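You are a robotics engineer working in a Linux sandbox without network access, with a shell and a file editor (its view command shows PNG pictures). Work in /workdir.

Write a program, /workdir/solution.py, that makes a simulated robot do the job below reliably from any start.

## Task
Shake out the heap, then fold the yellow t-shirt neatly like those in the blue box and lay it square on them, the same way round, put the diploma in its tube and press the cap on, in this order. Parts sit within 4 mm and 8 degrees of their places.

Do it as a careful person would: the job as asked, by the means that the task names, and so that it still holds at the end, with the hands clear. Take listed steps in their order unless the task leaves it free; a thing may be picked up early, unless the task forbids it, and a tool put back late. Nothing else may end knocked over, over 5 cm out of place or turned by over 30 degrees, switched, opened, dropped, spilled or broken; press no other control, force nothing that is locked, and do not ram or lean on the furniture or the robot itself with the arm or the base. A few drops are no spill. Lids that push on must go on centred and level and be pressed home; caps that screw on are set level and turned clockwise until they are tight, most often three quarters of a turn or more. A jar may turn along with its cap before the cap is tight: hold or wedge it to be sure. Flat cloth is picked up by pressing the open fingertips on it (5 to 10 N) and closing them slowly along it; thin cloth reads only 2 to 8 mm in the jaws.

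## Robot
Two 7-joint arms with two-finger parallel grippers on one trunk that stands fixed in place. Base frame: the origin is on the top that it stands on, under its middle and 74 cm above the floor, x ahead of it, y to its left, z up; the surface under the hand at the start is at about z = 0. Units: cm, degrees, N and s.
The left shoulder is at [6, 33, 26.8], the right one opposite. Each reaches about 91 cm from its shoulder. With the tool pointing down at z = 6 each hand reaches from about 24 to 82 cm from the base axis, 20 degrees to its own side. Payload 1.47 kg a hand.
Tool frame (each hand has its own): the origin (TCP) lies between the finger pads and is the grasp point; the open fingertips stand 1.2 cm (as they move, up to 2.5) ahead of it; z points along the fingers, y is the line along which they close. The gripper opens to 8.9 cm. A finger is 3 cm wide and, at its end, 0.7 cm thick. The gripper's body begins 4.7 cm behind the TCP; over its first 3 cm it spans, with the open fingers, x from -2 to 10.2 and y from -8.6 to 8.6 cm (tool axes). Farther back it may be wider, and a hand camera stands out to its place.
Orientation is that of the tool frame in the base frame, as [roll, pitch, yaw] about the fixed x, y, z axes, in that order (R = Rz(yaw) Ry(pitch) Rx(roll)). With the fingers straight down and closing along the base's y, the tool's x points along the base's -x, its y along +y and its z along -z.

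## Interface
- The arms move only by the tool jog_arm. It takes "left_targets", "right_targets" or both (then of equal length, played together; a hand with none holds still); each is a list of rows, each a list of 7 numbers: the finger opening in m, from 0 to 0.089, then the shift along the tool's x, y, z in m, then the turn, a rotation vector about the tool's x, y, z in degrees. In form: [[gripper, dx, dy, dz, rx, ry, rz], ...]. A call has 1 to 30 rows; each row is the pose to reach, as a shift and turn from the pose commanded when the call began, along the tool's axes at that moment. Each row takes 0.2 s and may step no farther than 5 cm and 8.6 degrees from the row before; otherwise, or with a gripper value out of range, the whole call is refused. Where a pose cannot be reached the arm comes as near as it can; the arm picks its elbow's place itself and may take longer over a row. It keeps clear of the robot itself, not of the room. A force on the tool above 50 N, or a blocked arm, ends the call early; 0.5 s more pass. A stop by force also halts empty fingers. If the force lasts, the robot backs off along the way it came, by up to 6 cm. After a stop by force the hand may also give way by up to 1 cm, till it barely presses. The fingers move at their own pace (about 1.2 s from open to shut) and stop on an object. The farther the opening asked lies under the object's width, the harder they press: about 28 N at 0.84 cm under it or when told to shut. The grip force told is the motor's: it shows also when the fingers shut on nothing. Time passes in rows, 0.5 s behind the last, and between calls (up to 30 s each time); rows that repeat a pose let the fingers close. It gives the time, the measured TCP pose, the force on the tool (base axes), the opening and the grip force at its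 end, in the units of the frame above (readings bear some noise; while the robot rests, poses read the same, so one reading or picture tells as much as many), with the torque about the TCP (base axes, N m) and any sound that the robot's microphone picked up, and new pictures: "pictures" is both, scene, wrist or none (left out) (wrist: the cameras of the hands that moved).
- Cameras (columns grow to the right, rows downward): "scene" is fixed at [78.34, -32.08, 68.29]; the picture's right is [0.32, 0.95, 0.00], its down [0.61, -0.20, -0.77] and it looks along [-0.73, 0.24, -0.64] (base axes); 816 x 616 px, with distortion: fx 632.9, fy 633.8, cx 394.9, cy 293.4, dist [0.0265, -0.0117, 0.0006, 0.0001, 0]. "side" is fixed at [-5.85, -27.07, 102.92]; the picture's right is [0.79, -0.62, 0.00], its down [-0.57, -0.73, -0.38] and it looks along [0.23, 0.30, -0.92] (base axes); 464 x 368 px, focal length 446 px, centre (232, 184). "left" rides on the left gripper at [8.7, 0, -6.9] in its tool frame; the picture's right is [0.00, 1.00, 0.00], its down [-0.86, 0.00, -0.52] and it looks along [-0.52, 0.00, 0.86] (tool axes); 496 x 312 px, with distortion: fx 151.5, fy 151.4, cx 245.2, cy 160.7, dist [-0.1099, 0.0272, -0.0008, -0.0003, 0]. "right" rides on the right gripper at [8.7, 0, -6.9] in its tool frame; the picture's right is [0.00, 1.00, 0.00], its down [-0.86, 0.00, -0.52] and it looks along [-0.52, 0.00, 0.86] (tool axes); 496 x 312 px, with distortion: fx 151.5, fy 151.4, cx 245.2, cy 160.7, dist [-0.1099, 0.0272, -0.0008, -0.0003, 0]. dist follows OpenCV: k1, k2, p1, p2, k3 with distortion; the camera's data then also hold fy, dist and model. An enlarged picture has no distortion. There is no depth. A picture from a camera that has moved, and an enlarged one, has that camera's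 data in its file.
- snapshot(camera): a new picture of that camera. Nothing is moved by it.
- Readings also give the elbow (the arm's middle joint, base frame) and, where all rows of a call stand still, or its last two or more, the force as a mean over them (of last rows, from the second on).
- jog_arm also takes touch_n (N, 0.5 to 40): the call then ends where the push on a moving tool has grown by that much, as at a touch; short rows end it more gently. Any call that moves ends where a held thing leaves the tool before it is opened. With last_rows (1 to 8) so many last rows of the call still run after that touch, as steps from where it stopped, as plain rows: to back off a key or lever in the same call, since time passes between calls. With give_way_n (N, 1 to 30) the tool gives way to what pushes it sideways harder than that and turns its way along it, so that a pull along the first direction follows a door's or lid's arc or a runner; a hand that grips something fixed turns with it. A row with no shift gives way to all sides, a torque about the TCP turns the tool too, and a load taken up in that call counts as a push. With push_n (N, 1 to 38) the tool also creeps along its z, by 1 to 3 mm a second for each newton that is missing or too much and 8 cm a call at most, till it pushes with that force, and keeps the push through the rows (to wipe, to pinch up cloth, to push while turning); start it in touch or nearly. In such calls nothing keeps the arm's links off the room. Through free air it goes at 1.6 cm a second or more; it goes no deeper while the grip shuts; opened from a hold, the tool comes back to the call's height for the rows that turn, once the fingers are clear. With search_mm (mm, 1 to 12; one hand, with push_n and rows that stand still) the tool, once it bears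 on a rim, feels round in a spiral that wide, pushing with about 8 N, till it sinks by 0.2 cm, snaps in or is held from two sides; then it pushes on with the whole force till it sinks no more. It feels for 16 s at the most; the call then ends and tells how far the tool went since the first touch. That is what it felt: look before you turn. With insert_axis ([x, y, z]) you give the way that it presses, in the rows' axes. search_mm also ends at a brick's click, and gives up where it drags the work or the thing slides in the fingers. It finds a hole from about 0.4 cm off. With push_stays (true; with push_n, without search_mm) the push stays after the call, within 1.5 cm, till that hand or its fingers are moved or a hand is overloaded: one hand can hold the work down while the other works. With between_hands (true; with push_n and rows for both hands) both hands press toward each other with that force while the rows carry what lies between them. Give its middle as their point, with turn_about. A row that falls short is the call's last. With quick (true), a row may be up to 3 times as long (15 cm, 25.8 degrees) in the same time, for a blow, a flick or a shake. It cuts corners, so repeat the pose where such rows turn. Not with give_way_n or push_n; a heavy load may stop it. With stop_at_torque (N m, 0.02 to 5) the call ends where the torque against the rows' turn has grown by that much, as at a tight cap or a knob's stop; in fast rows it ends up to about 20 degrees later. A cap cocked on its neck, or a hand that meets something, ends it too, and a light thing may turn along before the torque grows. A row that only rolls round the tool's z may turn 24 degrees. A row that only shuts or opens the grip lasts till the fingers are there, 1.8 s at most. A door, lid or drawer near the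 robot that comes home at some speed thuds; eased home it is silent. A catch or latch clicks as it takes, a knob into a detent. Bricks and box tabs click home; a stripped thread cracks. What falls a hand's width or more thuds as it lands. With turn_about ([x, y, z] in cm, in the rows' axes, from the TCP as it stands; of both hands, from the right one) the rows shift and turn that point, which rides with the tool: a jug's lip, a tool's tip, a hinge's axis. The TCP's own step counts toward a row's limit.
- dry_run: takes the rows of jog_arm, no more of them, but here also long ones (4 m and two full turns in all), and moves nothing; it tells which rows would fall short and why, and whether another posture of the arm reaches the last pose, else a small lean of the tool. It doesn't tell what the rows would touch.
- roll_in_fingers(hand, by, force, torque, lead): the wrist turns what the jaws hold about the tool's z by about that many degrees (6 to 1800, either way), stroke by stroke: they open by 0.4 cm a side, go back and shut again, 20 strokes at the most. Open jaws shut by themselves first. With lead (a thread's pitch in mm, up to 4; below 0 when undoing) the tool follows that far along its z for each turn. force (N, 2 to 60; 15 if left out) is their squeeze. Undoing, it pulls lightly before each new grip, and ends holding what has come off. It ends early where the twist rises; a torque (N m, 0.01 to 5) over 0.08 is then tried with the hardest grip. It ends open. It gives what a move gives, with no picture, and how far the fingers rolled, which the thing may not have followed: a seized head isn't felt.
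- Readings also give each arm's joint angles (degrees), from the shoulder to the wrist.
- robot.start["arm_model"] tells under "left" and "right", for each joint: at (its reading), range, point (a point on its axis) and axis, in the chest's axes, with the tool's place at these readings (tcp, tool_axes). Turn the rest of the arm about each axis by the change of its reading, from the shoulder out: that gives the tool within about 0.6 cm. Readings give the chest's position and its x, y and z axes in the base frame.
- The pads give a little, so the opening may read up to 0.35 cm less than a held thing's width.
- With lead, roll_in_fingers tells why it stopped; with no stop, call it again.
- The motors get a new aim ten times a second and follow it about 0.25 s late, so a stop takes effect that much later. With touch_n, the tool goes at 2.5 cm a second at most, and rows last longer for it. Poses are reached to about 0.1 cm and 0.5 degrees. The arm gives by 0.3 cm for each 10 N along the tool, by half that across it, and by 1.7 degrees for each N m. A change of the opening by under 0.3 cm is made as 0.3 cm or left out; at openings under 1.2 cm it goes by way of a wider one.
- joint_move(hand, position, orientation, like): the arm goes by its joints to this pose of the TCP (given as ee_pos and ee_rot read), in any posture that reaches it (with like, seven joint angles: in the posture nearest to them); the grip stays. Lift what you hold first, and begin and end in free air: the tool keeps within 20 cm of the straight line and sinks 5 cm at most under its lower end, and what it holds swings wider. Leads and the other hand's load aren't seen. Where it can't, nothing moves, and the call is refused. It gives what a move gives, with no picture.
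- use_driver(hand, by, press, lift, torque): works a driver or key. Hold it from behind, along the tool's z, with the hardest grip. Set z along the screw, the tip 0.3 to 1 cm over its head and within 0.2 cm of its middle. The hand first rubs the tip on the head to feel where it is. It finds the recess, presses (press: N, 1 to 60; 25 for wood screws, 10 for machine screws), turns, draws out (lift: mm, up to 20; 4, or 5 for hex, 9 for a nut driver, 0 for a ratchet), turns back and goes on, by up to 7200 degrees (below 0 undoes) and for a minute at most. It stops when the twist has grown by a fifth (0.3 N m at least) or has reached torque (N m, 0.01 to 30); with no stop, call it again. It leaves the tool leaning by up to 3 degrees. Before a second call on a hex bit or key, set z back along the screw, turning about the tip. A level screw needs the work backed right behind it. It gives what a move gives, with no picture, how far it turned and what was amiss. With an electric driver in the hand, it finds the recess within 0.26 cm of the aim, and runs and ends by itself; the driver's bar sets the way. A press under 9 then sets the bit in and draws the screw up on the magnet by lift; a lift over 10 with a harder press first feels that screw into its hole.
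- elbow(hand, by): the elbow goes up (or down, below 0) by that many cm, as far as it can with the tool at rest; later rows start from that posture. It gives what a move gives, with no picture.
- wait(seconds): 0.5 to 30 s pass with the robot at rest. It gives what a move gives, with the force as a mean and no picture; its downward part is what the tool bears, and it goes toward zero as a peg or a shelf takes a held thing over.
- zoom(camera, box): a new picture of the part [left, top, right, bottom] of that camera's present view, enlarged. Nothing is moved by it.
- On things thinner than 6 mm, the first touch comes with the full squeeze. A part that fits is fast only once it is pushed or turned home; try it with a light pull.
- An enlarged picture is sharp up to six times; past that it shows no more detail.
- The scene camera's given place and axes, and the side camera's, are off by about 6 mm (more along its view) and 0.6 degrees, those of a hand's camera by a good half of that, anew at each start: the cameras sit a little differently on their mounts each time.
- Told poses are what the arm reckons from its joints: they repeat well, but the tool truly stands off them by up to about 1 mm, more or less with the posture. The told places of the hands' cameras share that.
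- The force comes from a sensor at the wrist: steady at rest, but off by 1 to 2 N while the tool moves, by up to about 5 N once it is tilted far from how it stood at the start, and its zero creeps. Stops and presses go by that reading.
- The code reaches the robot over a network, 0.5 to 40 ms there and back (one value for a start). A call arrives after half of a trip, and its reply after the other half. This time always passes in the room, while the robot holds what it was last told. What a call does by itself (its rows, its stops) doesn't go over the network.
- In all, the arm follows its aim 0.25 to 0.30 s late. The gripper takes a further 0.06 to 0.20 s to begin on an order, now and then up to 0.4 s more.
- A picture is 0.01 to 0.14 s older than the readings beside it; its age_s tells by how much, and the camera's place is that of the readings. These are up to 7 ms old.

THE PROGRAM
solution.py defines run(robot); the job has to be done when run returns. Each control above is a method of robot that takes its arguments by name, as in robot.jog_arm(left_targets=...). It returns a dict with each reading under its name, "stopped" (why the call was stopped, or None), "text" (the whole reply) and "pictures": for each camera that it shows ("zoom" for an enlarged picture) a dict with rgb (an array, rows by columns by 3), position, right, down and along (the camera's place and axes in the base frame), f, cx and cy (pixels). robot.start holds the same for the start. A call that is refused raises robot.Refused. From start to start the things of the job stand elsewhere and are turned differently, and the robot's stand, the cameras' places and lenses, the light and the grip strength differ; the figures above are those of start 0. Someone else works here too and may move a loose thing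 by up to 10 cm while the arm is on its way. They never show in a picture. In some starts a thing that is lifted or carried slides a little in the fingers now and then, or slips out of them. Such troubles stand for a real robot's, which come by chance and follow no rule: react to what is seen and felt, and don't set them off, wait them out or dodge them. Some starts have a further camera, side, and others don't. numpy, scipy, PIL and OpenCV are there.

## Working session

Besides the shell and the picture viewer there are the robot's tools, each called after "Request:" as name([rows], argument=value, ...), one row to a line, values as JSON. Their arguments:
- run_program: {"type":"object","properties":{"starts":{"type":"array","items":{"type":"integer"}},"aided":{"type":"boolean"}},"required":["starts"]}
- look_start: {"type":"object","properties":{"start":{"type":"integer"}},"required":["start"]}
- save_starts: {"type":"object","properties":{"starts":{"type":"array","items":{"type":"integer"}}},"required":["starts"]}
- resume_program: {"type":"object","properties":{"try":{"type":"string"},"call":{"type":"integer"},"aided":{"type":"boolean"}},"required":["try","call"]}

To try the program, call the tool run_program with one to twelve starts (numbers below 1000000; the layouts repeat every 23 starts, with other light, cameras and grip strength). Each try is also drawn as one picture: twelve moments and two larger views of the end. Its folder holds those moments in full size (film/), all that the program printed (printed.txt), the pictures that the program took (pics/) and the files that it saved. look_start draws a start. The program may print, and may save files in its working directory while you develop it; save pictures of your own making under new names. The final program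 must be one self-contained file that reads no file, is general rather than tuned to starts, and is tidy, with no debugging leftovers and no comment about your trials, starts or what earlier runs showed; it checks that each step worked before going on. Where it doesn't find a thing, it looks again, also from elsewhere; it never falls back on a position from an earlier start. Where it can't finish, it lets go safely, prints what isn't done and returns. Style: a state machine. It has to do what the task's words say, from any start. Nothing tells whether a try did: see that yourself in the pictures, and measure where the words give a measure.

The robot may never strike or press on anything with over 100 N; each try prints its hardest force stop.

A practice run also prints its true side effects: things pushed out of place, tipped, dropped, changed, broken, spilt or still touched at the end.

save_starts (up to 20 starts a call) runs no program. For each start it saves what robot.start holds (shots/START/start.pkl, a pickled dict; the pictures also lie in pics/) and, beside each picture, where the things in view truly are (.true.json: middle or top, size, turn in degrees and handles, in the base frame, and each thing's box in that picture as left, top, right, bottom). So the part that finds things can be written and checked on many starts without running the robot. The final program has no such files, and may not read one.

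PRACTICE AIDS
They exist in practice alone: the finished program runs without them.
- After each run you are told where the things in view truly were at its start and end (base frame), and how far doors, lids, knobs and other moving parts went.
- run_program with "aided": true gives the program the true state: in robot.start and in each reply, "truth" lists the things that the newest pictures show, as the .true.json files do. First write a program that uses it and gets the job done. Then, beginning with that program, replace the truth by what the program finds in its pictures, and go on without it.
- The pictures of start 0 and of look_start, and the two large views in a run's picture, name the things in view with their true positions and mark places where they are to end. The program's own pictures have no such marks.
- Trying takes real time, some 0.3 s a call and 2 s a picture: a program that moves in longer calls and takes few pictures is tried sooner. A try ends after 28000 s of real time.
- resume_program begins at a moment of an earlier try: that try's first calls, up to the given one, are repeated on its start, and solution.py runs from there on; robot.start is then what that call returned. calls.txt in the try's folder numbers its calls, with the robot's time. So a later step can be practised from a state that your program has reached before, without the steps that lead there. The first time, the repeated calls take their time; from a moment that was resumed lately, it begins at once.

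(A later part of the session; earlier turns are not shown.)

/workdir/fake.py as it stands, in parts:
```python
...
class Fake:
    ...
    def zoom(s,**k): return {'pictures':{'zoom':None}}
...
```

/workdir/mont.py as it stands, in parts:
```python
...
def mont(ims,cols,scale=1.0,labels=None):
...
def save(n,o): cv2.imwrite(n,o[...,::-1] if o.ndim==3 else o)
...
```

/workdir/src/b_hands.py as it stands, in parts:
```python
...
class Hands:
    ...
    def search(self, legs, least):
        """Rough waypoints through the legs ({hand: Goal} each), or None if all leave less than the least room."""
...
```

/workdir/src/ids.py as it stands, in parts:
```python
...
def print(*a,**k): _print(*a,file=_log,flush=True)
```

View /workdir/v/a.png

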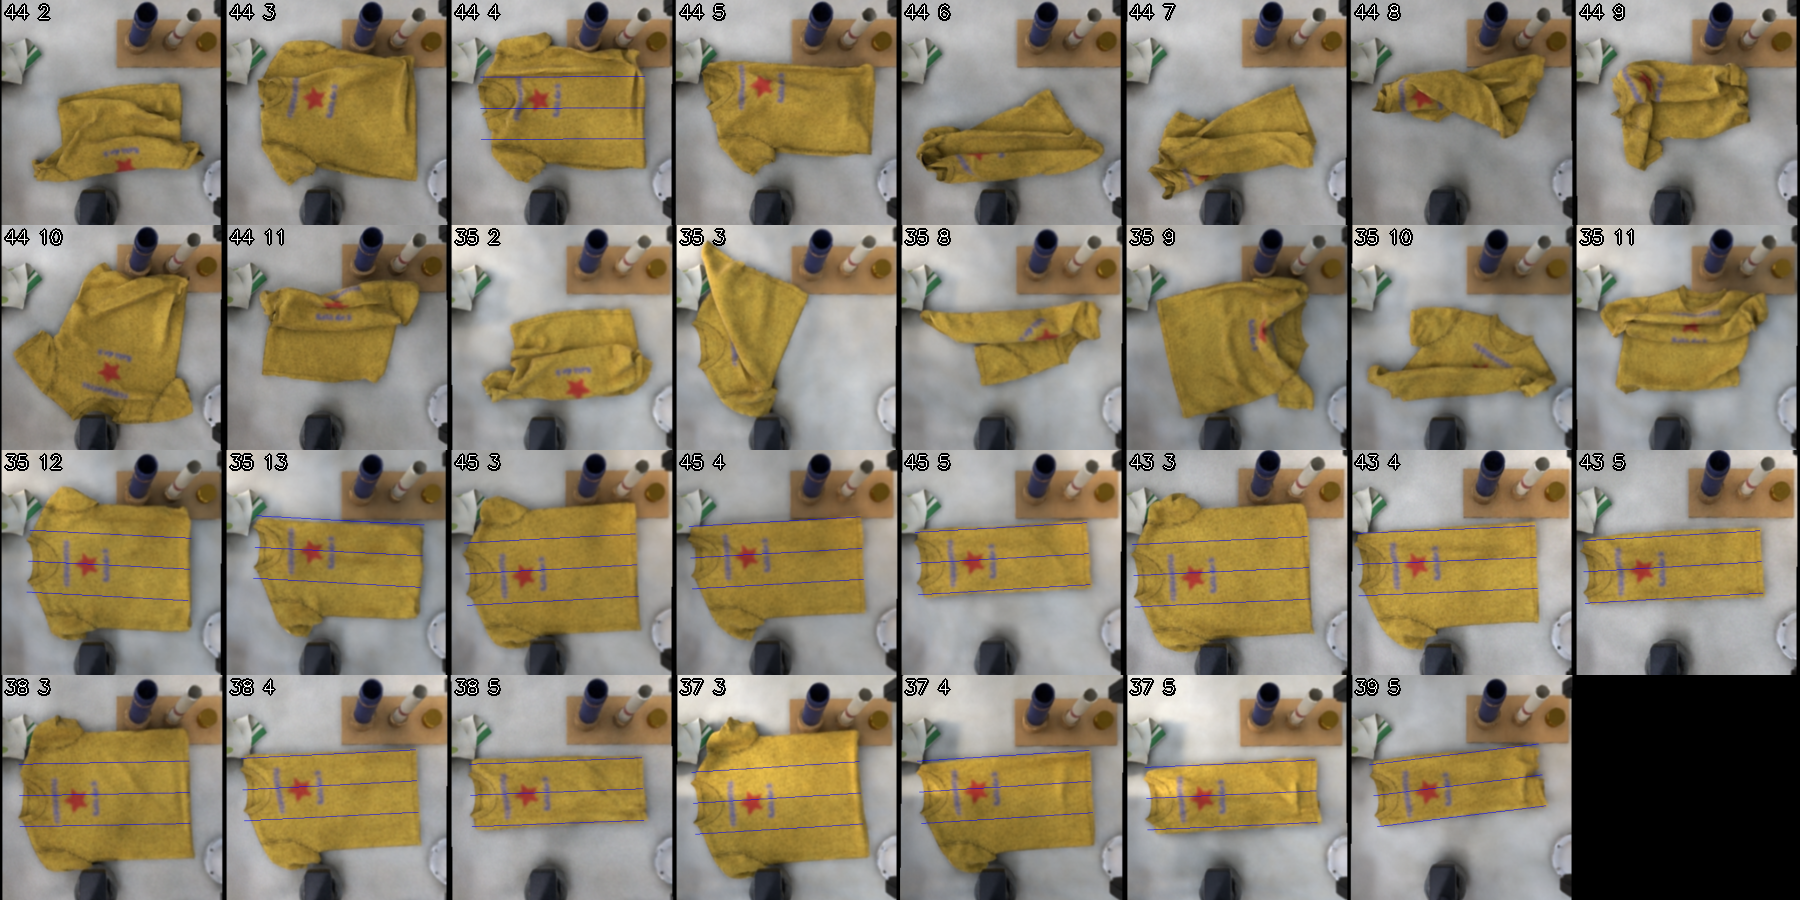

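```bash
cd /workdir && cat > sk.py <<'F'
# sk.py run cam W starts : pictures of the last stack
import sys,glob
from mont import *
ims=[];lab=[];W=int(sys.argv[3])
for k in sys.argv[4:]:
    fs=sorted(glob.glob(f'runs/{sys.argv[1]}_start{k}/pics/*scene.png'))[-5:]
    for i,f in enumerate(fs):
        if sys.argv[2]=='right':
            n=int(f.split('/')[-1][:3]);f=f[:f.rindex('/')]+f'/{n+1:03d}_right.png'
        im=cv2.imread(f)[...,::-1];ims.append(cv2.resize(im,(W,W*im.shape[0]//im.shape[1]),interpolation=cv2.INTER_AREA));lab.append(f'{k} {i}')
save('v/a.png',mont(ims,5,1,lab))
F
python sk.py 021 scene 360 45 35 43 38 37 41; for s in 45 35 43 38 37 41 34 42; do echo $s; sed -n '/STATE stack/,/STATE check_stack/p' runs/021_start$s/log.txt | sed 's/ Q .*//' | grep "l:.*r:" | cut -d' ' -f2- | sed -n 2,6p | cut -c1-170; done
```

```text
45
pinch l:[29.9,-2.8,1.2] [-175,32,11] F[-0.2,1.8,8.9] w0.43 MISS1.7 r:[19.3,-2.6,0.7] [191,-5,-7] F[0.4,-0.7,7.1] w0.76 MISS1.0   
stack l:[30.6,-0.2,22.8] [-177,30,2] F[-1.5,0.5,0.4] w0.79 r:[18.9,-1.0,23.5] [184,-15,-1] F[0.6,0.3,-0.7] w0.73   
stack l:[-8.2,-13.9,29.2] [-177,64,-5] F[-3.3,0.7,-0.7] w0.76 r:[-19.9,-14.2,29.3] [182,-15,0] F[2.3,0.0,0.0] w0.73 <0 2.6><1 2.6>  
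stack l:[-18.9,-4.5,26.3] [-169,50,-31] F[-2.5,0.6,-0.3] w0.76 r:[-30.9,-5.5,26.4] [185,-15,-1] F[1.2,0.1,-0.2] w0.73   
lay l:[-17.4,-24.5,7.0] [-146,46,11] F[-2.3,1.3,0.2] w0.76 r:[-29.3,-25.5,6.8] [185,-12,-41] F[1.8,0.5,1.0] w0.69 <0 2.6><1 2.6>  
35
pinch l:[29.1,-7.0,1.0] [8,14,14] F[-0.4,-1.0,9.6] w0.53 MISS1.7 r:[19.1,-5.4,0.6] [183,-7,-3] F[0.6,-2.2,7.7] w0.67 MISS0.9   
stack l:[29.7,-4.3,22.8] [-2,30,-2] F[-1.7,0.3,-0.8] w0.72 r:[19.1,-3.9,23.6] [178,-15,1] F[1.4,-0.3,-0.5] w0.65   
stack l:[2.9,-14.9,29.1] [0,60,0] F[-4.6,0.3,-1.8] w0.72 r:[-7.3,-15.0,29.3] [180,-15,0] F[4.7,-0.3,0.4] w0.65 <0 2.7><1 2.7>  
stack l:[-17.5,-7.8,26.4] [-14,59,-19] F[-5.0,1.3,-1.6] w0.72 r:[-27.8,-5.5,26.5] [166,-15,4] F[4.7,-1.3,0.5] w0.65   
lay l:[-22.5,-27.2,7.1] [25,49,12] F[-4.3,2.6,-1.2] w0.72 r:[-32.7,-24.5,6.6] [165,-24,-35] F[4.3,-2.1,1.1] w0.65 <0 2.4><1 2.4>  
43
pinch l:[28.8,-0.4,1.1] [3,29,2] F[-0.2,1.9,9.5] w0.70 MISS1.0 r:[16.7,-0.6,0.9] [183,19,1] F[-0.3,1.4,7.2] w0.70 MISS0.8   
stack l:[28.9,1.9,22.8] [3,30,2] F[-3.5,-0.5,0.6] w0.70 r:[16.9,1.1,23.4] [183,-15,0] F[3.7,0.5,-1.0] w0.66   
stack l:[-19.5,-8.6,26.4] [-5,55,-12] F[-4.5,0.7,-0.1] w0.62 r:[-32.0,-7.6,26.7] [175,-16,0] F[5.0,-0.3,-0.3] w0.66 <0 2.1><1 2.1>  
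lay l:[-20.9,-28.7,7.0] [18,46,18] F[-2.7,0.8,0.0] w0.62 r:[-33.6,-27.5,6.3] [174,-7,-44] F[2.0,3.0,-0.9] w0.66 <0 2.2><1 2.2>  
lay l:[-20.8,-28.7,7.0] [18,46,19] F[0.4,-0.6,-0.6] w2.96 r:[-33.7,-27.5,6.4] [174,-7,-44] F[-0.6,3.0,-1.0] w3.00   
38
pinch l:[28.8,-3.6,0.8] [-179,14,2] F[-0.7,0.5,8.3] w0.87 MISS0.9 r:[17.8,-3.3,1.1] [192,-23,-13] F[-0.7,0.4,8.1] w0.64 MISS1.4   
stack l:[29.0,-1.2,22.7] [-178,30,1] F[-1.3,0.0,-0.8] w0.87 r:[16.8,-1.8,23.6] [182,-15,0] F[1.4,-0.3,0.3] w0.60   
stack l:[3.9,-15.0,29.3] [-180,60,0] F[-2.5,0.2,-0.9] w0.85 r:[-8.2,-14.9,29.4] [180,-15,0] F[2.2,-0.4,0.7] w0.60 <0 2.2><1 2.2>  
stack l:[-20.7,-2.5,26.1] [-159,44,-35] F[-0.7,-0.3,0.0] w0.81 r:[-32.4,-6.7,26.5] [200,-14,-5] F[0.5,-0.2,0.0] w0.60   
lay l:[-14.0,-21.3,7.0] [-130,43,10] F[-0.8,0.6,0.4] w0.71 r:[-25.4,-25.4,6.6] [200,-1,-43] F[0.9,0.2,1.6] w0.48 <0 2.5><1 2.5>  
37
pinch l:[27.7,-3.5,0.7] [4,14,1] F[0.4,0.7,8.1] w0.66 MISS0.8 r:[16.1,-3.7,0.7] [196,-1,-9] F[1.3,-1.0,7.1] w0.62 MISS1.2   
stack l:[27.5,-1.3,22.8] [4,30,2] F[-3.2,-1.4,0.0] w0.66 r:[15.8,-2.2,23.6] [184,-15,-1] F[1.9,0.5,-0.7] w0.82   
stack l:[-8.2,-13.6,29.2] [3,65,-4] F[-6.5,-2.0,-1.2] w0.66 r:[-19.9,-14.4,29.3] [183,-15,-1] F[5.3,-0.1,-0.2] w0.82 <0 2.4><1 2.4>  
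stack l:[-22.6,-7.2,26.6] [7,63,-18] F[-6.1,-1.8,-1.4] w0.66 r:[-34.4,-8.7,26.5] [187,-15,-2] F[4.5,0.5,0.1] w0.82   
lay l:[-20.3,-26.9,7.0] [37,51,14] F[-4.4,-2.0,0.2] w0.66 r:[-32.0,-28.4,6.6] [187,-10,-41] F[3.8,1.3,0.3] w0.82 <0 2.4><1 2.4>  
41
pinch l:[28.1,-1.6,1.1] [5,28,4] F[2.0,0.7,8.7] w0.68 MISS1.0 r:[16.3,-2.1,0.9] [179,18,-1] F[0.9,-1.5,10.0] w0.77 MISS0.8   
stack l:[28.3,0.8,22.8] [5,30,2] F[-0.6,0.5,0.4] w0.68 r:[16.5,-0.5,23.6] [185,-15,-1] F[2.8,0.8,-0.8] w0.71   
stack l:[-17.3,-6.1,26.5] [-1,52,-27] F[1.1,-0.2,-0.4] w0.68 r:[-29.5,-5.7,26.5] [178,-16,0] F[3.7,-0.2,-0.8] w0.71 <0 2.1><1 2.1>  
lay l:[-18.1,-26.0,6.9] [28,44,15] F[0.2,1.8,0.9] w0.68 r:[-30.2,-25.6,6.5] [178,-16,-40] F[3.3,0.7,0.1] w0.68 <0 2.0><1 2.0>  
lay l:[-18.0,-26.0,6.9] [28,44,15] F[3.1,0.8,0.0] w2.96 r:[-30.3,-25.7,6.6] [178,-16,-40] F[0.4,0.6,-0.3] w2.99   
34
pinch l:[29.6,-2.9,0.9] [4,18,3] F[0.2,1.7,7.9] w0.76 MISS0.9 r:[18.6,-3.3,0.5] [189,2,-2] F[-0.4,-0.3,7.6] w0.72 MISS0.8   
stack l:[29.7,-0.8,22.7] [3,30,2] F[-2.8,-0.1,0.0] w0.76 r:[18.4,-1.7,23.5] [184,-15,-1] F[2.9,0.6,-0.6] w0.72   
stack l:[-16.6,-7.4,26.5] [-8,52,-21] F[-3.6,1.0,-0.4] w0.72 r:[-28.0,-5.5,26.4] [168,-15,5] F[3.6,-0.2,0.2] w0.72 <0 2.1><1 2.1>  
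lay l:[-19.9,-27.1,7.1] [19,54,16] F[-3.5,2.0,0.1] w0.72 r:[-31.4,-25.4,6.4] [179,-5,-23] F[4.9,-0.4,1.1] w0.72 <0 2.2><1 2.2>  
lay l:[-19.8,-27.1,7.2] [19,54,16] F[0.0,-0.2,0.1] w3.00 r:[-31.4,-25.4,6.4] [179,-5,-23] F[0.5,0.5,-0.4] w3.00   
42
pinch l:[30.2,-3.3,0.8] [2,14,4] F[-0.8,0.8,10.0] w0.72 MISS1.0 r:[18.5,-3.2,0.6] [188,0,-4] F[-1.5,-1.9,8.3] w0.72 MISS0.8   
stack l:[30.2,-1.0,22.8] [1,30,1] F[-2.7,-0.3,-0.1] w0.68 r:[18.4,-1.6,23.6] [182,-15,0] F[1.2,-0.2,-0.1] w0.68   
stack l:[3.7,-15.0,29.2] [0,60,0] F[-5.1,-0.2,0.2] w0.68 r:[-7.9,-14.9,29.4] [180,-15,0] F[4.0,-0.2,0.8] w0.68 <0 2.0><1 2.0>  
stack l:[-18.8,-3.1,26.4] [-5,45,-36] F[-3.0,0.8,0.5] w0.65 r:[-30.8,-2.3,26.5] [176,-15,1] F[2.4,-1.1,0.3] w0.68   
lay l:[-20.1,-22.9,6.9] [26,41,4] F[-3.0,0.9,1.4] w0.65 r:[-32.0,-22.1,6.5] [176,-18,-39] F[2.6,-0.3,1.3] w0.68 <0 2.4><1 2.4>  
```

View /workdir/v/a.png

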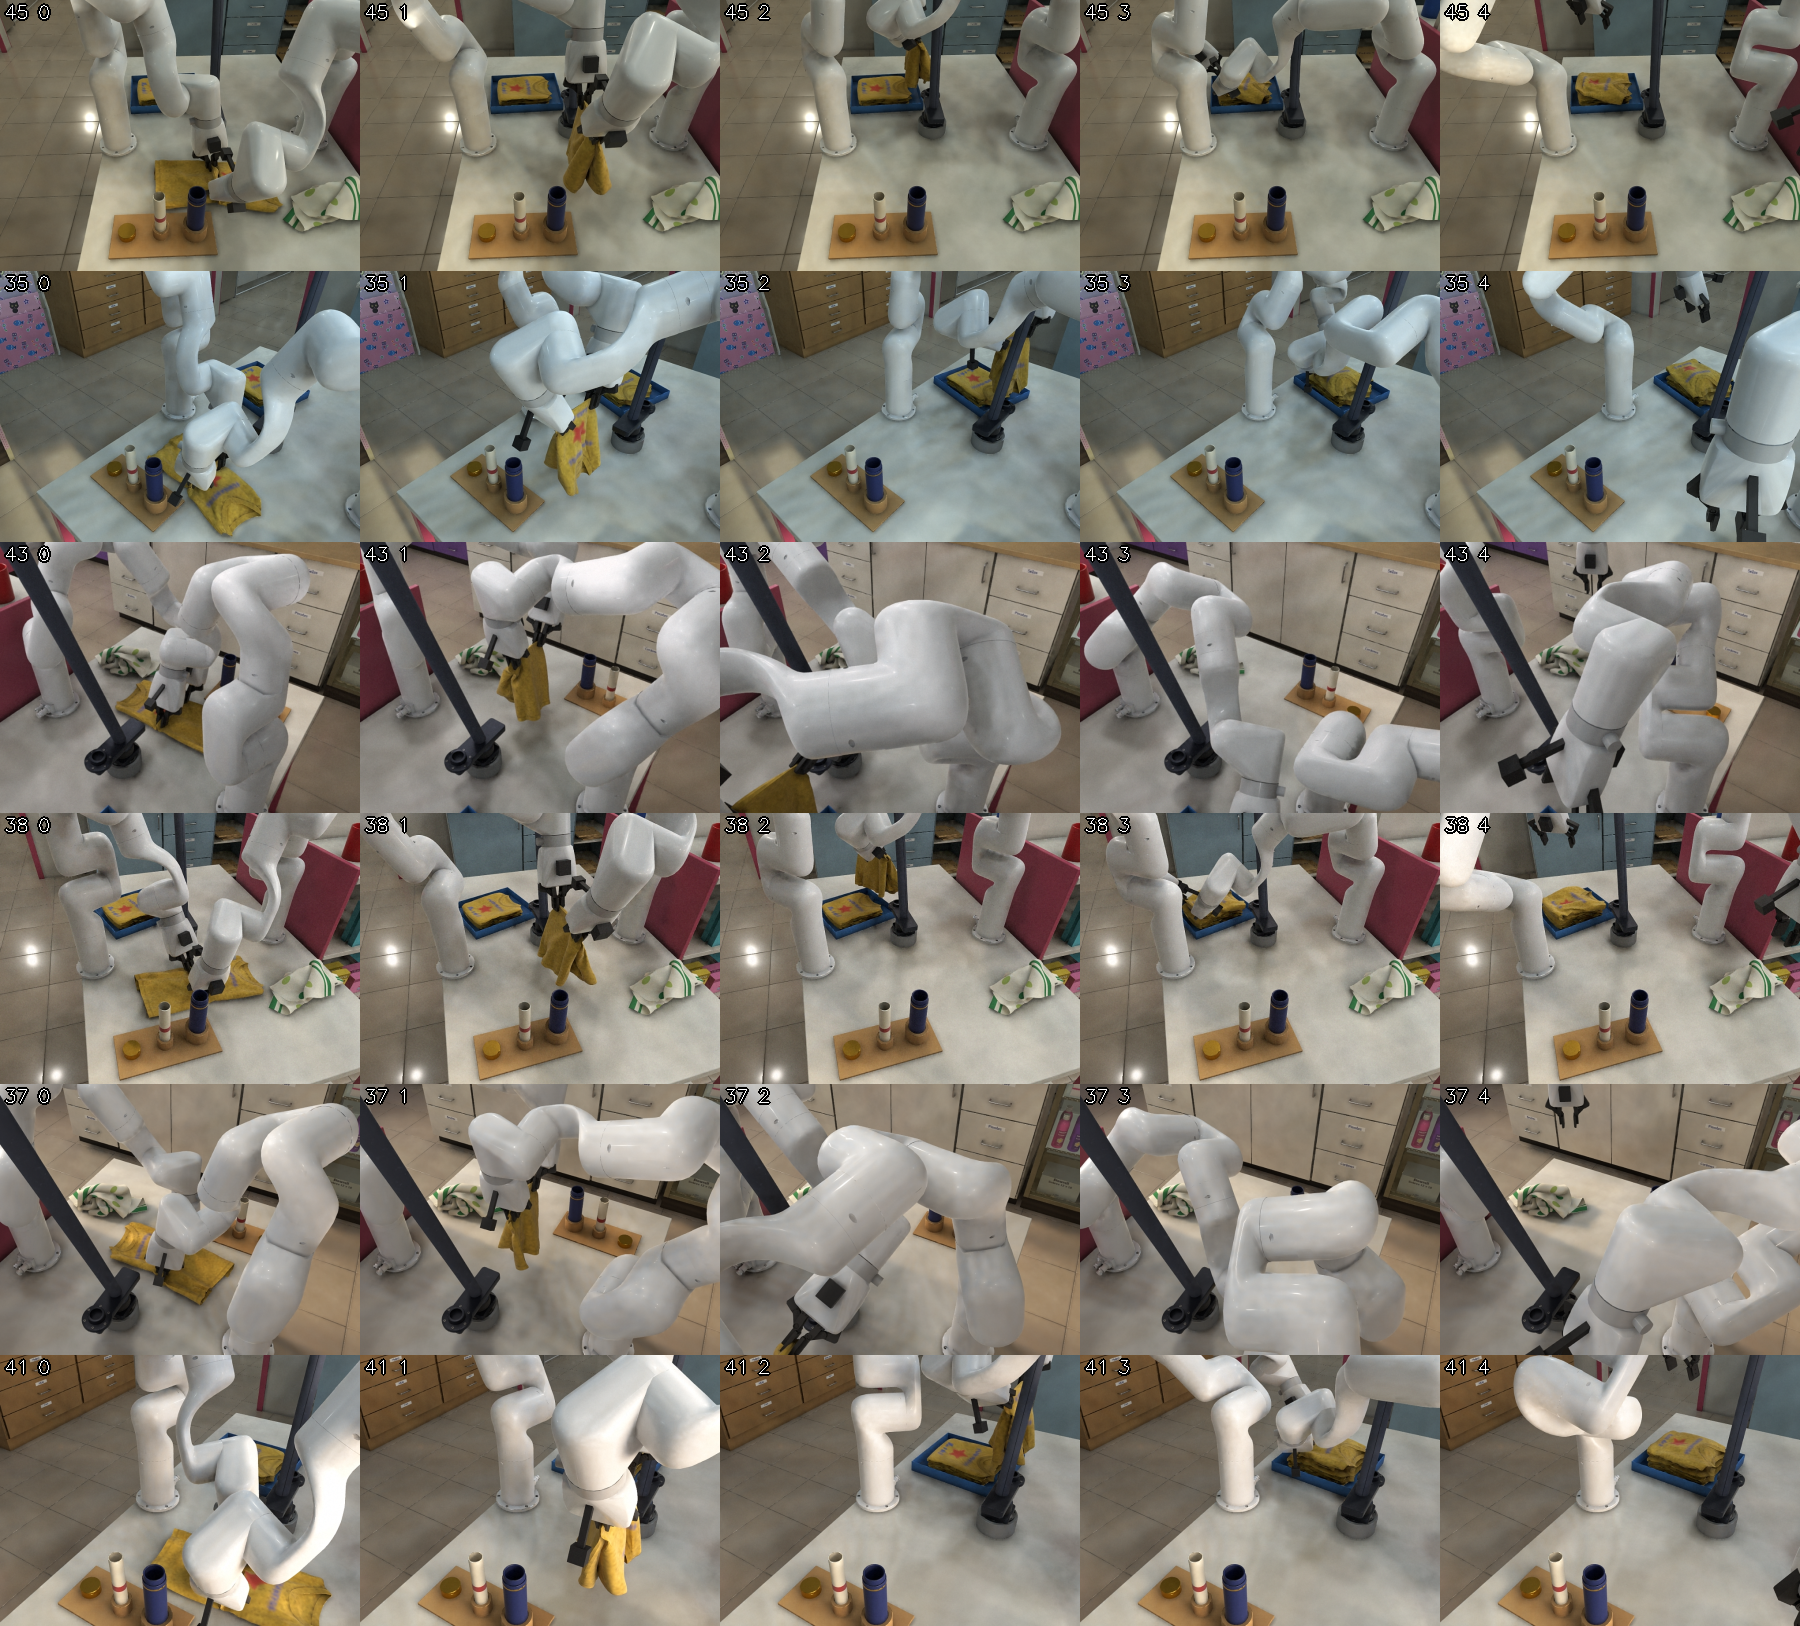

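```bash
cd /workdir && python - <<'F'
import re,glob,json,numpy as np
for d in sorted(glob.glob('runs/02[01]_start*')):
    t=open(d+'/log.txt').read()
    if 'RESULT' not in t: continue
    s=t.split('STATE check_stack')[0].split('STATE stack')[-1]
    P=[l for l in s.split('\n') if '] pinch ' in l];l=[l for l in P if ' l:' in l and ' r:' in l][0]
    o=[]
    for m in re.finditer(r'[lr]:(\[[^\]]*\]) (\[[^\]]*\])',l):
        p,(y,a,b)=map(json.loads,m.groups());o.append(f'{p[:2]} yaw{y} lean{a:3d} slant{-a*np.sin(np.radians(y))+b*np.cos(np.radians(y)):5.1f}')
    print(d[5:],*o,'n',len(P),re.search(r'RESULT (.*)',t)[1].replace(' ',''))
F
grep -v truth runs/021_start35/log.txt | sed -n 22,44p | cut -c1-290; grep -B1 "EXC shake_out: stopped" runs/021_start35/log.txt | cut -c1-400 | grep pinch; sed -n 22,52p runs/021_start44/log.txt | sed 's/ Q .*//' | cut -c1-200
```

```text
020_start0 [28.7, -2.0] yaw-184 lean 22 slant -2.5 [15.9, -2.6] yaw195 lean-11 slant 11.6 n 5 [-0.0,-0.6,4.4,19.6,22.2,2.6,1.6,1.4,-0.1,-2.9]
020_start1 [28.8, -3.2] yaw4 lean 19 slant  0.7 [18.1, -3.9] yaw191 lean -3 slant  3.4 n 3 [0.1,-0.1,-2.2,16.6,22.4,1.1,1.0,1.0,1.0,-2.5]
020_start10 [31.7, -4.3] yaw4 lean 13 slant 10.1 [19.8, -3.5] yaw176 lean  0 slant  3.0 n 3 [0.1,0.5,5.2,18.2,22.0,1.5,1.8,0.1,-0.6,-3.4]
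020_start12 [29.7, -4.9] yaw7 lean 16 slant  8.0 [18.7, -4.7] yaw184 lean -1 slant  2.9 n 3 [0.2,-0.4,0.5,17.1,22.5,1.2,1.0,0.8,0.8,-3.5]
020_start2 [29.8, -2.3] yaw2 lean 17 slant  0.4 [17.4, -2.9] yaw190 lean  5 slant  3.8 n 3 [0.1,-0.4,-2.8,17.8,21.8,1.5,0.7,-0.7,-0.7,-3.5]
020_start3 [28.2, -2.4] yaw7 lean 20 slant -0.5 [16.0, -3.9] yaw195 lean  5 slant  1.3 n 3 [0.1,-0.8,-1.3,17.5,21.6,1.1,1.1,-0.2,0.1,-3.2]
020_start4 [31.6, -3.1] yaw3 lean  9 slant  0.5 [19.6, -3.6] yaw191 lean-10 slant  3.0 n 3 [0.0,0.9,-1.6,16.7,22.2,0.9,2.4,-1.6,-1.4,-3.3]
020_start6 [29.6, -3.8] yaw3 lean 17 slant  2.1 [18.1, -4.2] yaw190 lean  2 slant  0.3 n 3 [0.4,-0.5,-2.1,16.8,21.8,1.7,1.1,-0.3,0.2,-2.9]
020_start7 [29.1, -2.9] yaw5 lean 19 slant  0.3 [17.6, -3.8] yaw191 lean  2 slant  2.3 n 5 [0.6,-1.6,-2.7,17.3,23.3,2.1,2.9,-1.0,1.7,-3.7]
020_start8 [32.3, -3.1] yaw-1 lean 11 slant  2.2 [20.3, -3.0] yaw185 lean -4 slant -0.3 n 3 [0.1,-0.6,-1.6,16.8,21.5,0.7,0.8,-0.3,-0.1,-3.3]
021_start34 [29.8, -2.8] yaw3 lean 18 slant  2.1 [18.5, -3.6] yaw189 lean  2 slant  1.3 n 3 [-0.2,-0.4,-0.0,16.8,21.8,1.2,1.0,1.3,0.1,-2.7]
021_start35 [29.6, -6.2] yaw8 lean 15 slant 11.8 [18.9, -5.6] yaw183 lean -7 slant  1.6 n 5 [0.0,-1.2,-4.2,17.9,22.0,2.0,2.2,-0.6,2.1,-3.3]
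021_start36 [28.4, -4.0] yaw7 lean 16 slant  1.0 [17.6, -4.7] yaw191 lean-12 slant  3.6 n 3 [0.6,-0.1,-1.4,17.4,22.9,1.9,1.3,1.0,1.5,-2.2]
021_start37 [27.8, -3.3] yaw4 lean 14 slant  0.0 [16.0, -4.2] yaw196 lean -1 slant  8.4 n 5 [-0.6,-1.1,3.6,17.8,22.1,2.1,2.0,1.8,1.8,-2.8]
021_start38 [29.0, -3.4] yaw-179 lean 14 slant -1.8 [17.1, -3.8] yaw192 lean-23 slant  7.9 n 3 [-0.3,0.1,0.7,19.8,22.9,2.9,1.4,1.3,0.5,-2.3]
021_start39 [30.4, -3.3] yaw6 lean 14 slant  0.5 [19.5, -4.5] yaw192 lean-15 slant -1.2 n 3 [-0.5,0.8,-3.1,18.2,22.3,2.3,1.9,-0.0,-0.5,-2.3]
021_start40 [31.0, -1.3] yaw1 lean 24 slant  3.6 [19.0, -1.4] yaw187 lean  5 slant  0.6 n 3 [0.5,-0.6,-2.2,17.7,22.2,1.7,1.0,-0.0,0.5,-3.1]
021_start41 [28.6, -1.4] yaw5 lean 28 slant  0.5 [16.6, -2.2] yaw179 lean 19 slant  0.7 n 3 [-0.2,-0.6,-2.3,18.3,22.1,1.2,1.1,-0.6,-0.6,-3.4]
021_start42 [30.4, -3.1] yaw2 lean 14 slant  2.5 [18.4, -3.4] yaw188 lean  0 slant  4.0 n 3 [0.3,-0.4,-1.2,16.9,21.7,0.7,1.0,1.6,0.4,-2.8]
021_start43 [29.3, -0.2] yaw3 lean 29 slant  0.5 [17.0, -0.8] yaw183 lean 20 slant  0.0 n 3 [0.2,-0.7,0.5,19.2,22.3,2.6,1.0,-0.6,-1.6,-4.4]
021_start45 [30.8, -2.3] yaw-175 lean 32 slant -8.2 [19.1, -2.9] yaw191 lean -5 slant  5.9 n 5 [1.1,-0.7,-9.8,18.7,21.9,4.2,1.5,1.6,0.6,-3.0]
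[49.8|723] look l:[43.9,22.1,28.1] [-30,0,0] F[-0.3,-0.1,0.0] w4.01 r:[23.9,-9.9,40.1] [90,0,-15] F[-0.2,-0.3,-0.2] w8.88 <0 3.3>   Q [12,-16,3,121,1,76,-15] [52,-43,-6,124,6,88,-42]
   hem 7 0.67 694
STATE spread
[55.8|742] pinch l:[26.7,6.6,0.4] [-83,-1,1] F[-0.2,0.1,0.5] w3.41 r:[29.8,-18.9,0.7] [97,-2,0] F[0.0,-0.1,-0.1] w3.41 <0 2.3>   Q [32,0,20,158,0,21,-31] [45,-11,-17,169,-11,20,-59]
[64.0|892] pinch l:[26.7,6.5,0.3] [-83,-1,1] F[-2.3,0.1,7.5] w0.36 r:[29.9,-18.8,0.3] [97,-1,-1] F[-2.0,-0.5,7.9] w0.29    Q [32,0,20,157,0,21,-31] [46,-10,-18,169,-9,19,-60]
[67.1|943] hold_up l:[27.1,7.2,43.6] [-87,0,0] F[-0.1,-0.3,-0.5] w0.31 r:[28.2,-16.5,44.1] [93,1,-15] F[0.3,-0.5,-0.6] w0.29    Q [33,-23,12,100,5,102,-41] [48,-41,-13,114,4,97,-55]
[68.9|961] hold_up l:[27.0,9.2,43.8] [-87,2,-2] F[0.0,-1.5,-0.2] w0.31 r:[28.3,-18.5,44.2] [93,0,-15] F[-0.1,1.3,-0.7] w0.29 <0 2.9> stopped in row 4 (right hand): touch  Q [33,-23,10,99,4,106,-43] [47,-42,-14,114,3,99,-57]
[70.3|974] shake l:[27.1,8.4,43.8] [-87,2,-2] F[-0.4,0.1,-0.2] w0.31 r:[28.3,-17.6,44.2] [93,0,-15] F[0.0,-0.2,-0.2] w0.29    Q [33,-22,12,98,4,105,-42] [47,-41,-13,114,4,98,-56]
[77.8|1064] lay l:[34.4,12.6,35.2] [-177,1,-20] F[-0.6,-0.1,-0.4] w0.29 r:[7.4,11.3,35.2] [3,1,-20] F[0.5,-0.2,-0.5] w0.29 <0 2.3>   Q [47,-11,-1,104,-13,102,-131] [26,-37,44,121,35,71,58]
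[79.0|1082] lay r:[7.3,11.2,35.2] [3,1,-20] F[0.6,-0.1,-0.3] w0.29    Q [53,-28,27,122,19,64,70]
[82.7|1149] lay l:[35.6,-14.3,7.6] [-176,-20,-1] F[-0.7,0.1,-0.2] w0.29 r:[8.8,-15.7,7.5] [3,-12,14] F[0.6,-0.2,-0.2] w0.29    Q [62,21,2,114,-31,41,-88] [60,-46,42,171,18,63,75]
[83.8|1166] lay r:[8.7,-15.6,7.4] [3,-12,14] F[0.5,0.0,0.0] w0.29    Q [78,-39,20,171,1,60,89]
[85.3|1194] lay l:[36.1,-20.3,1.7] [-177,-30,-2] F[-0.7,-0.1,0.6] w0.29 r:[9.0,-21.7,1.8] [3,-26,26] F[0.5,0.6,0.2] w0.29    Q [71,37,-2,102,-44,41,-74] [74,-18,37,172,-6,56,109]
[86.5|1215] lay l:[36.1,-20.3,1.7] [-177,-30,-2] F[-0.2,0.0,0.0] w2.47 r:[9.1,-21.7,1.8] [3,-26,26] F[0.1,0.0,0.0] w2.45    Q [71,37,-2,102,-44,40,-74] [74,-18,37,172,-6,56,109]
[88.9|1250] lay l:[36.2,-21.7,5.4] [-158,-16,-7] F[0.0,0.1,-0.2] w2.47 r:[9.2,-23.1,6.0] [3,-2,29] F[0.2,0.1,0.0] w2.47    Q [64,40,4,86,-24,57,-77] [72,-34,13,172,2,70,78]
STATE assess
[93.4|1319] look l:[44.2,21.9,28.0] [-90,0,0] F[-0.2,0.0,-0.2] w2.47 r:[23.9,-10.1,40.2] [90,0,-15] F[-0.3,-0.2,-0.2] w8.88 <0 2.4>   Q [33,-16,-15,121,-4,75,-70] [92,-51,-24,123,-15,90,-19]
[95.2|1325] settle r:[23.9,-10.1,40.2] [90,0,-15] F[-0.2,0.0,-0.1] w8.88    Q [42,-43,0,124,11,89,-47]
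   hem -111 1.27 758
STATE shake_out
[107.7|1350] pinch l:[45.6,15.5,4.2] [-79,1,-5] F[-0.1,0.3,-1.1] w3.96 r:[5.7,3.3,6.1] [86,28,38] F[-0.3,-0.5,-0.6] w3.96 <3 1.1> stopped in row 12 (right hand): the arm was blocked (arm near the robot's body)  Q [34,11,-9,133,-4,40,-50] [58,32,23,107,9,86,-8]
EXC shake_out: stopped in row 12 (right hand): the arm was blocked (arm near the robot's body); the commanded pose is now the measured one
[111.1|1358] open_up l:[45.7,15.5,4.5] [-79,1,-5] F[-0.2,0.1,0.0] w6.48 r:[5.9,3.4,6.3] [86,28,38] F[-0.1,0.0,-0.1] w6.48    Q [34,11,-9,133,-4,40,-50] [58,32,23,107,9,86,-8]
[107.7|1350] pinch l:[45.6,15.5,4.2] [-79,1,-5] F[-0.1,0.3,-1.1] w3.96 r:[5.7,3.3,6.1] [86,28,38] F[-0.3,-0.5,-0.6] w3.96 <3 1.1> stopped in row 12 (right hand): the arm was blocked (arm near the robot's body)  Q [34,11,-9,133,-4,40,-50] [58,32,23,107,9,86,-8]
[224.9|2128] pinch l:[44.4,16.8,5.1] [12,1,0] F[-0.7,0.5,-0.3] w4.01 r:[6.5,1.5,6.3] [45,34,30] F[0.2,-0.4,-0.9] w3.96 <6 1.1> stopped in row 16 (right hand): the arm was blocked (arm near the robot's body)  Q [16,6,7,138,-1,37,36] [61,23,13,118,18,80,20]
[49.5|671] look l:[44.1,21.9,28.0] [-30,0,0] F[-0.1,0.2,-0.2] w4.00 r:[24.0,-10.1,40.1] [90,0,-15] F[0.4,0.7,0.1] w8.85 <0 3.3>  
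   hem 7 0.47 696
STATE spread
[55.8|692] pinch l:[26.7,7.1,0.7] [-83,0,0] F[-0.3,0.0,1.6] w3.40 r:[30.0,-18.9,0.6] [97,-1,1] F[0.0,0.2,0.2] w3.35 <0 2.1>  
[64.0|871] pinch l:[26.8,7.0,0.6] [-83,0,0] F[-1.2,1.2,9.8] w0.47 r:[30.1,-18.7,0.3] [97,-1,0] F[-2.1,-1.7,12.4] w0.40   
[67.0|923] hold_up l:[26.9,7.6,43.6] [-87,0,0] F[0.1,0.2,-0.2] w0.33 r:[28.3,-16.8,44.1] [93,1,-15] F[0.4,0.6,0.0] w0.40   
[69.0|944] hold_up l:[26.9,10.0,43.9] [-87,2,-2] F[0.4,-1.3,-0.3] w0.33 r:[28.5,-19.5,44.1] [93,1,-15] F[0.6,1.8,0.1] w0.40 <0 3.0> stopped in row 4 (right hand): touch 
[70.4|959] shake l:[26.9,9.0,43.8] [-87,2,-2] F[0.1,-0.2,-0.1] w0.33 r:[28.4,-18.5,44.2] [93,1,-15] F[0.4,0.9,0.5] w0.40   
[74.9|996] lay l:[33.1,13.7,46.1] [-147,0,0] F[-0.3,-0.2,-0.3] w0.33 r:[9.3,-1.7,46.0] [33,0,0] F[0.8,0.1,-0.2] w0.40 <0 2.1>  
[76.4|1013] lay r:[9.4,-1.7,46.0] [33,0,0] F[0.6,0.3,0.2] w0.40   
[83.8|1115] lay l:[36.6,-14.1,7.8] [-177,-36,-2] F[-0.6,-0.5,-0.5] w0.33 r:[8.1,-15.6,7.2] [2,-1,16] F[0.2,-0.5,-0.3] w0.35   
[85.2|1141] lay l:[36.9,-20.2,2.1] [-177,-36,-2] F[-0.4,1.4,2.8] w0.33 r:[8.4,-21.7,1.3] [3,-1,36] F[-0.9,-1.0,-0.9] w0.35   
[87.7|1184] lay l:[36.8,-20.3,1.9] [-177,-36,-2] F[0.0,0.1,0.4] w2.55 r:[8.4,-21.7,1.4] [3,-1,36] F[-1.2,-1.5,0.4] w2.45   
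[89.2|1202] lay l:[36.8,-21.7,5.9] [-177,-36,-2] F[-0.1,-0.5,-0.3] w2.52 r:[8.5,-23.3,6.0] [3,-2,36] F[-1.4,-1.0,-0.8] w2.48   
STATE assess
[94.0|1209] look l:[44.2,22.0,27.9] [-90,0,0] F[0.8,0.2,0.1] w2.52 r:[23.9,-10.0,40.2] [90,0,-15] F[0.8,0.5,0.8] w8.88 <0 2.8>  
[95.6|1214] settle r:[23.9,-10.1,40.2] [90,0,-15] F[0.5,0.8,0.3] w8.88   
   hem -89 0.16 1192
STATE spread
[106.2|1234] pinch l:[33.7,-22.4,10.9] [3,-7,-21] F[0.1,0.1,-0.4] w3.45 r:[8.9,-22.7,11.4] [3,10,29] F[-0.5,-0.5,-1.0] w3.40 <0 1.9>  
[107.8|1238] pinch r:[9.0,-22.7,11.4] [4,10,29] F[-0.6,-0.7,-1.2] w3.40   
[109.3|1252] pinch l:[33.7,-22.5,0.9] [-6,-2,-9] F[0.5,-0.2,0.0] w3.45 r:[9.0,-22.6,1.7] [12,27,17] F[0.1,-0.5,-0.6] w3.40   
[122.5|1458] pinch l:[33.7,-22.6,0.8] [-7,-2,-9] F[0.0,0.6,8.0] w0.25 r:[8.7,-22.9,1.1] [12,27,17] F[1.4,-1.9,10.4] w0.40 MISS0.7   
[124.7|1491] pinch l:[33.6,-22.2,1.1] [-6,-1,-9] F[0.3,0.0,-0.1] w3.45   
[133.1|1640] pinch l:[33.7,-21.4,0.8] [-6,-2,-9] F[-0.8,0.5,8.6] w0.35   
[137.9|1714] hold_up l:[27.4,8.0,43.8] [94,1,-1] F[0.1,0.0,-0.1] w0.33 r:[28.4,-17.2,43.7] [93,0,0] F[0.2,0.1,0.2] w0.40   
[139.5|1737] hold_up r:[28.4,-17.3,43.7] [93,0,0] F[0.1,-0.1,0.0] w0.40 <0 2.4>  
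[140.9|1763] hold_up l:[27.3,9.0,43.9] [94,2,-2] F[0.5,-1.6,0.1] w0.33 r:[28.5,-18.3,43.7] [93,0,0] F[0.1,2.0,0.0] w0.40  stopped in row 3 (right hand): touch 
[142.3|1787] shake l:[27.3,8.1,43.8] [94,3,-2] F[0.1,-0.2,-0.1] w0.33 r:[28.4,-17.3,43.7] [93,0,1] F[0.0,0.1,-0.5] w0.40   
[151.8|1926] lay l:[34.1,12.6,35.2] [4,1,-20] F[-0.6,0.3,0.2] w0.33 r:[7.6,11.3,35.4] [4,1,-20] F[1.3,0.9,0.7] w0.40 <0 2.0>  
[153.3|1952] lay r:[7.6,11.3,35.3] [4,1,-20] F[1.4,0.6,0.3] w0.40   
```

```bash
cd /workdir && ls runs/021_start35/pics | grep png | head -24 | tr '\n' ' '; echo; ls runs/021_start44/pics | grep png | head -30 | tr '\n' ' '; ls runs/021_start44/film | head -20 | tr '\n' ' '; python - <<'F'
from mont import *
import glob
ims=[];lab=[]
for k in (35,44):
    S=sorted(glob.glob(f'runs/021_start{k}/pics/*scene.png'));n=int(S[3].split('/')[-1][:3])
    Z=[z for z in sorted(glob.glob(f'runs/021_start{k}/pics/*zoom.png')) if int(z.split('/')[-1][:3])>n]
    for f in (S[3],f'runs/021_start{k}/pics/{n+1:03d}_right.png',Z[0]):
        ims.append(cv2.resize(cv2.imread(f)[...,::-1],(600,420)));lab.append(str(k))
save('v/a.png',mont(ims,3,1,lab))
F
```

```text
000_left.png 000_right.png 000_scene.png 000_side.png 005_right.png 006_zoom.png 009_right.png 010_zoom.png 012_right.png 013_zoom.png 021_scene.png 024_scene.png 025_right.png 030_right.png 031_zoom.png 047_scene.png 048_right.png 053_right.png 054_zoom.png 058_scene.png 066_right.png 067_zoom.png 073_right.png 074_zoom.png 
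000_left.png 000_right.png 000_scene.png 000_side.png 005_right.png 006_zoom.png 009_right.png 010_zoom.png 012_right.png 013_zoom.png 021_scene.png 024_scene.png 025_right.png 030_right.png 031_zoom.png 046_scene.png 047_right.png 052_right.png 053_zoom.png 076_scene.png 077_right.png 081_right.png 082_zoom.png 091_scene.png 092_right.png 096_right.png 097_zoom.png 105_scene.png 108_scene.png 109_right.png 00_0s.png 01_29s.png 02_56s.png 03_84s.png 04_122s.png 05_160s.png 06_204s.png 07_241s.png 08_274s.png 09_321s.png 10_403s.png 11_468s.png 
```

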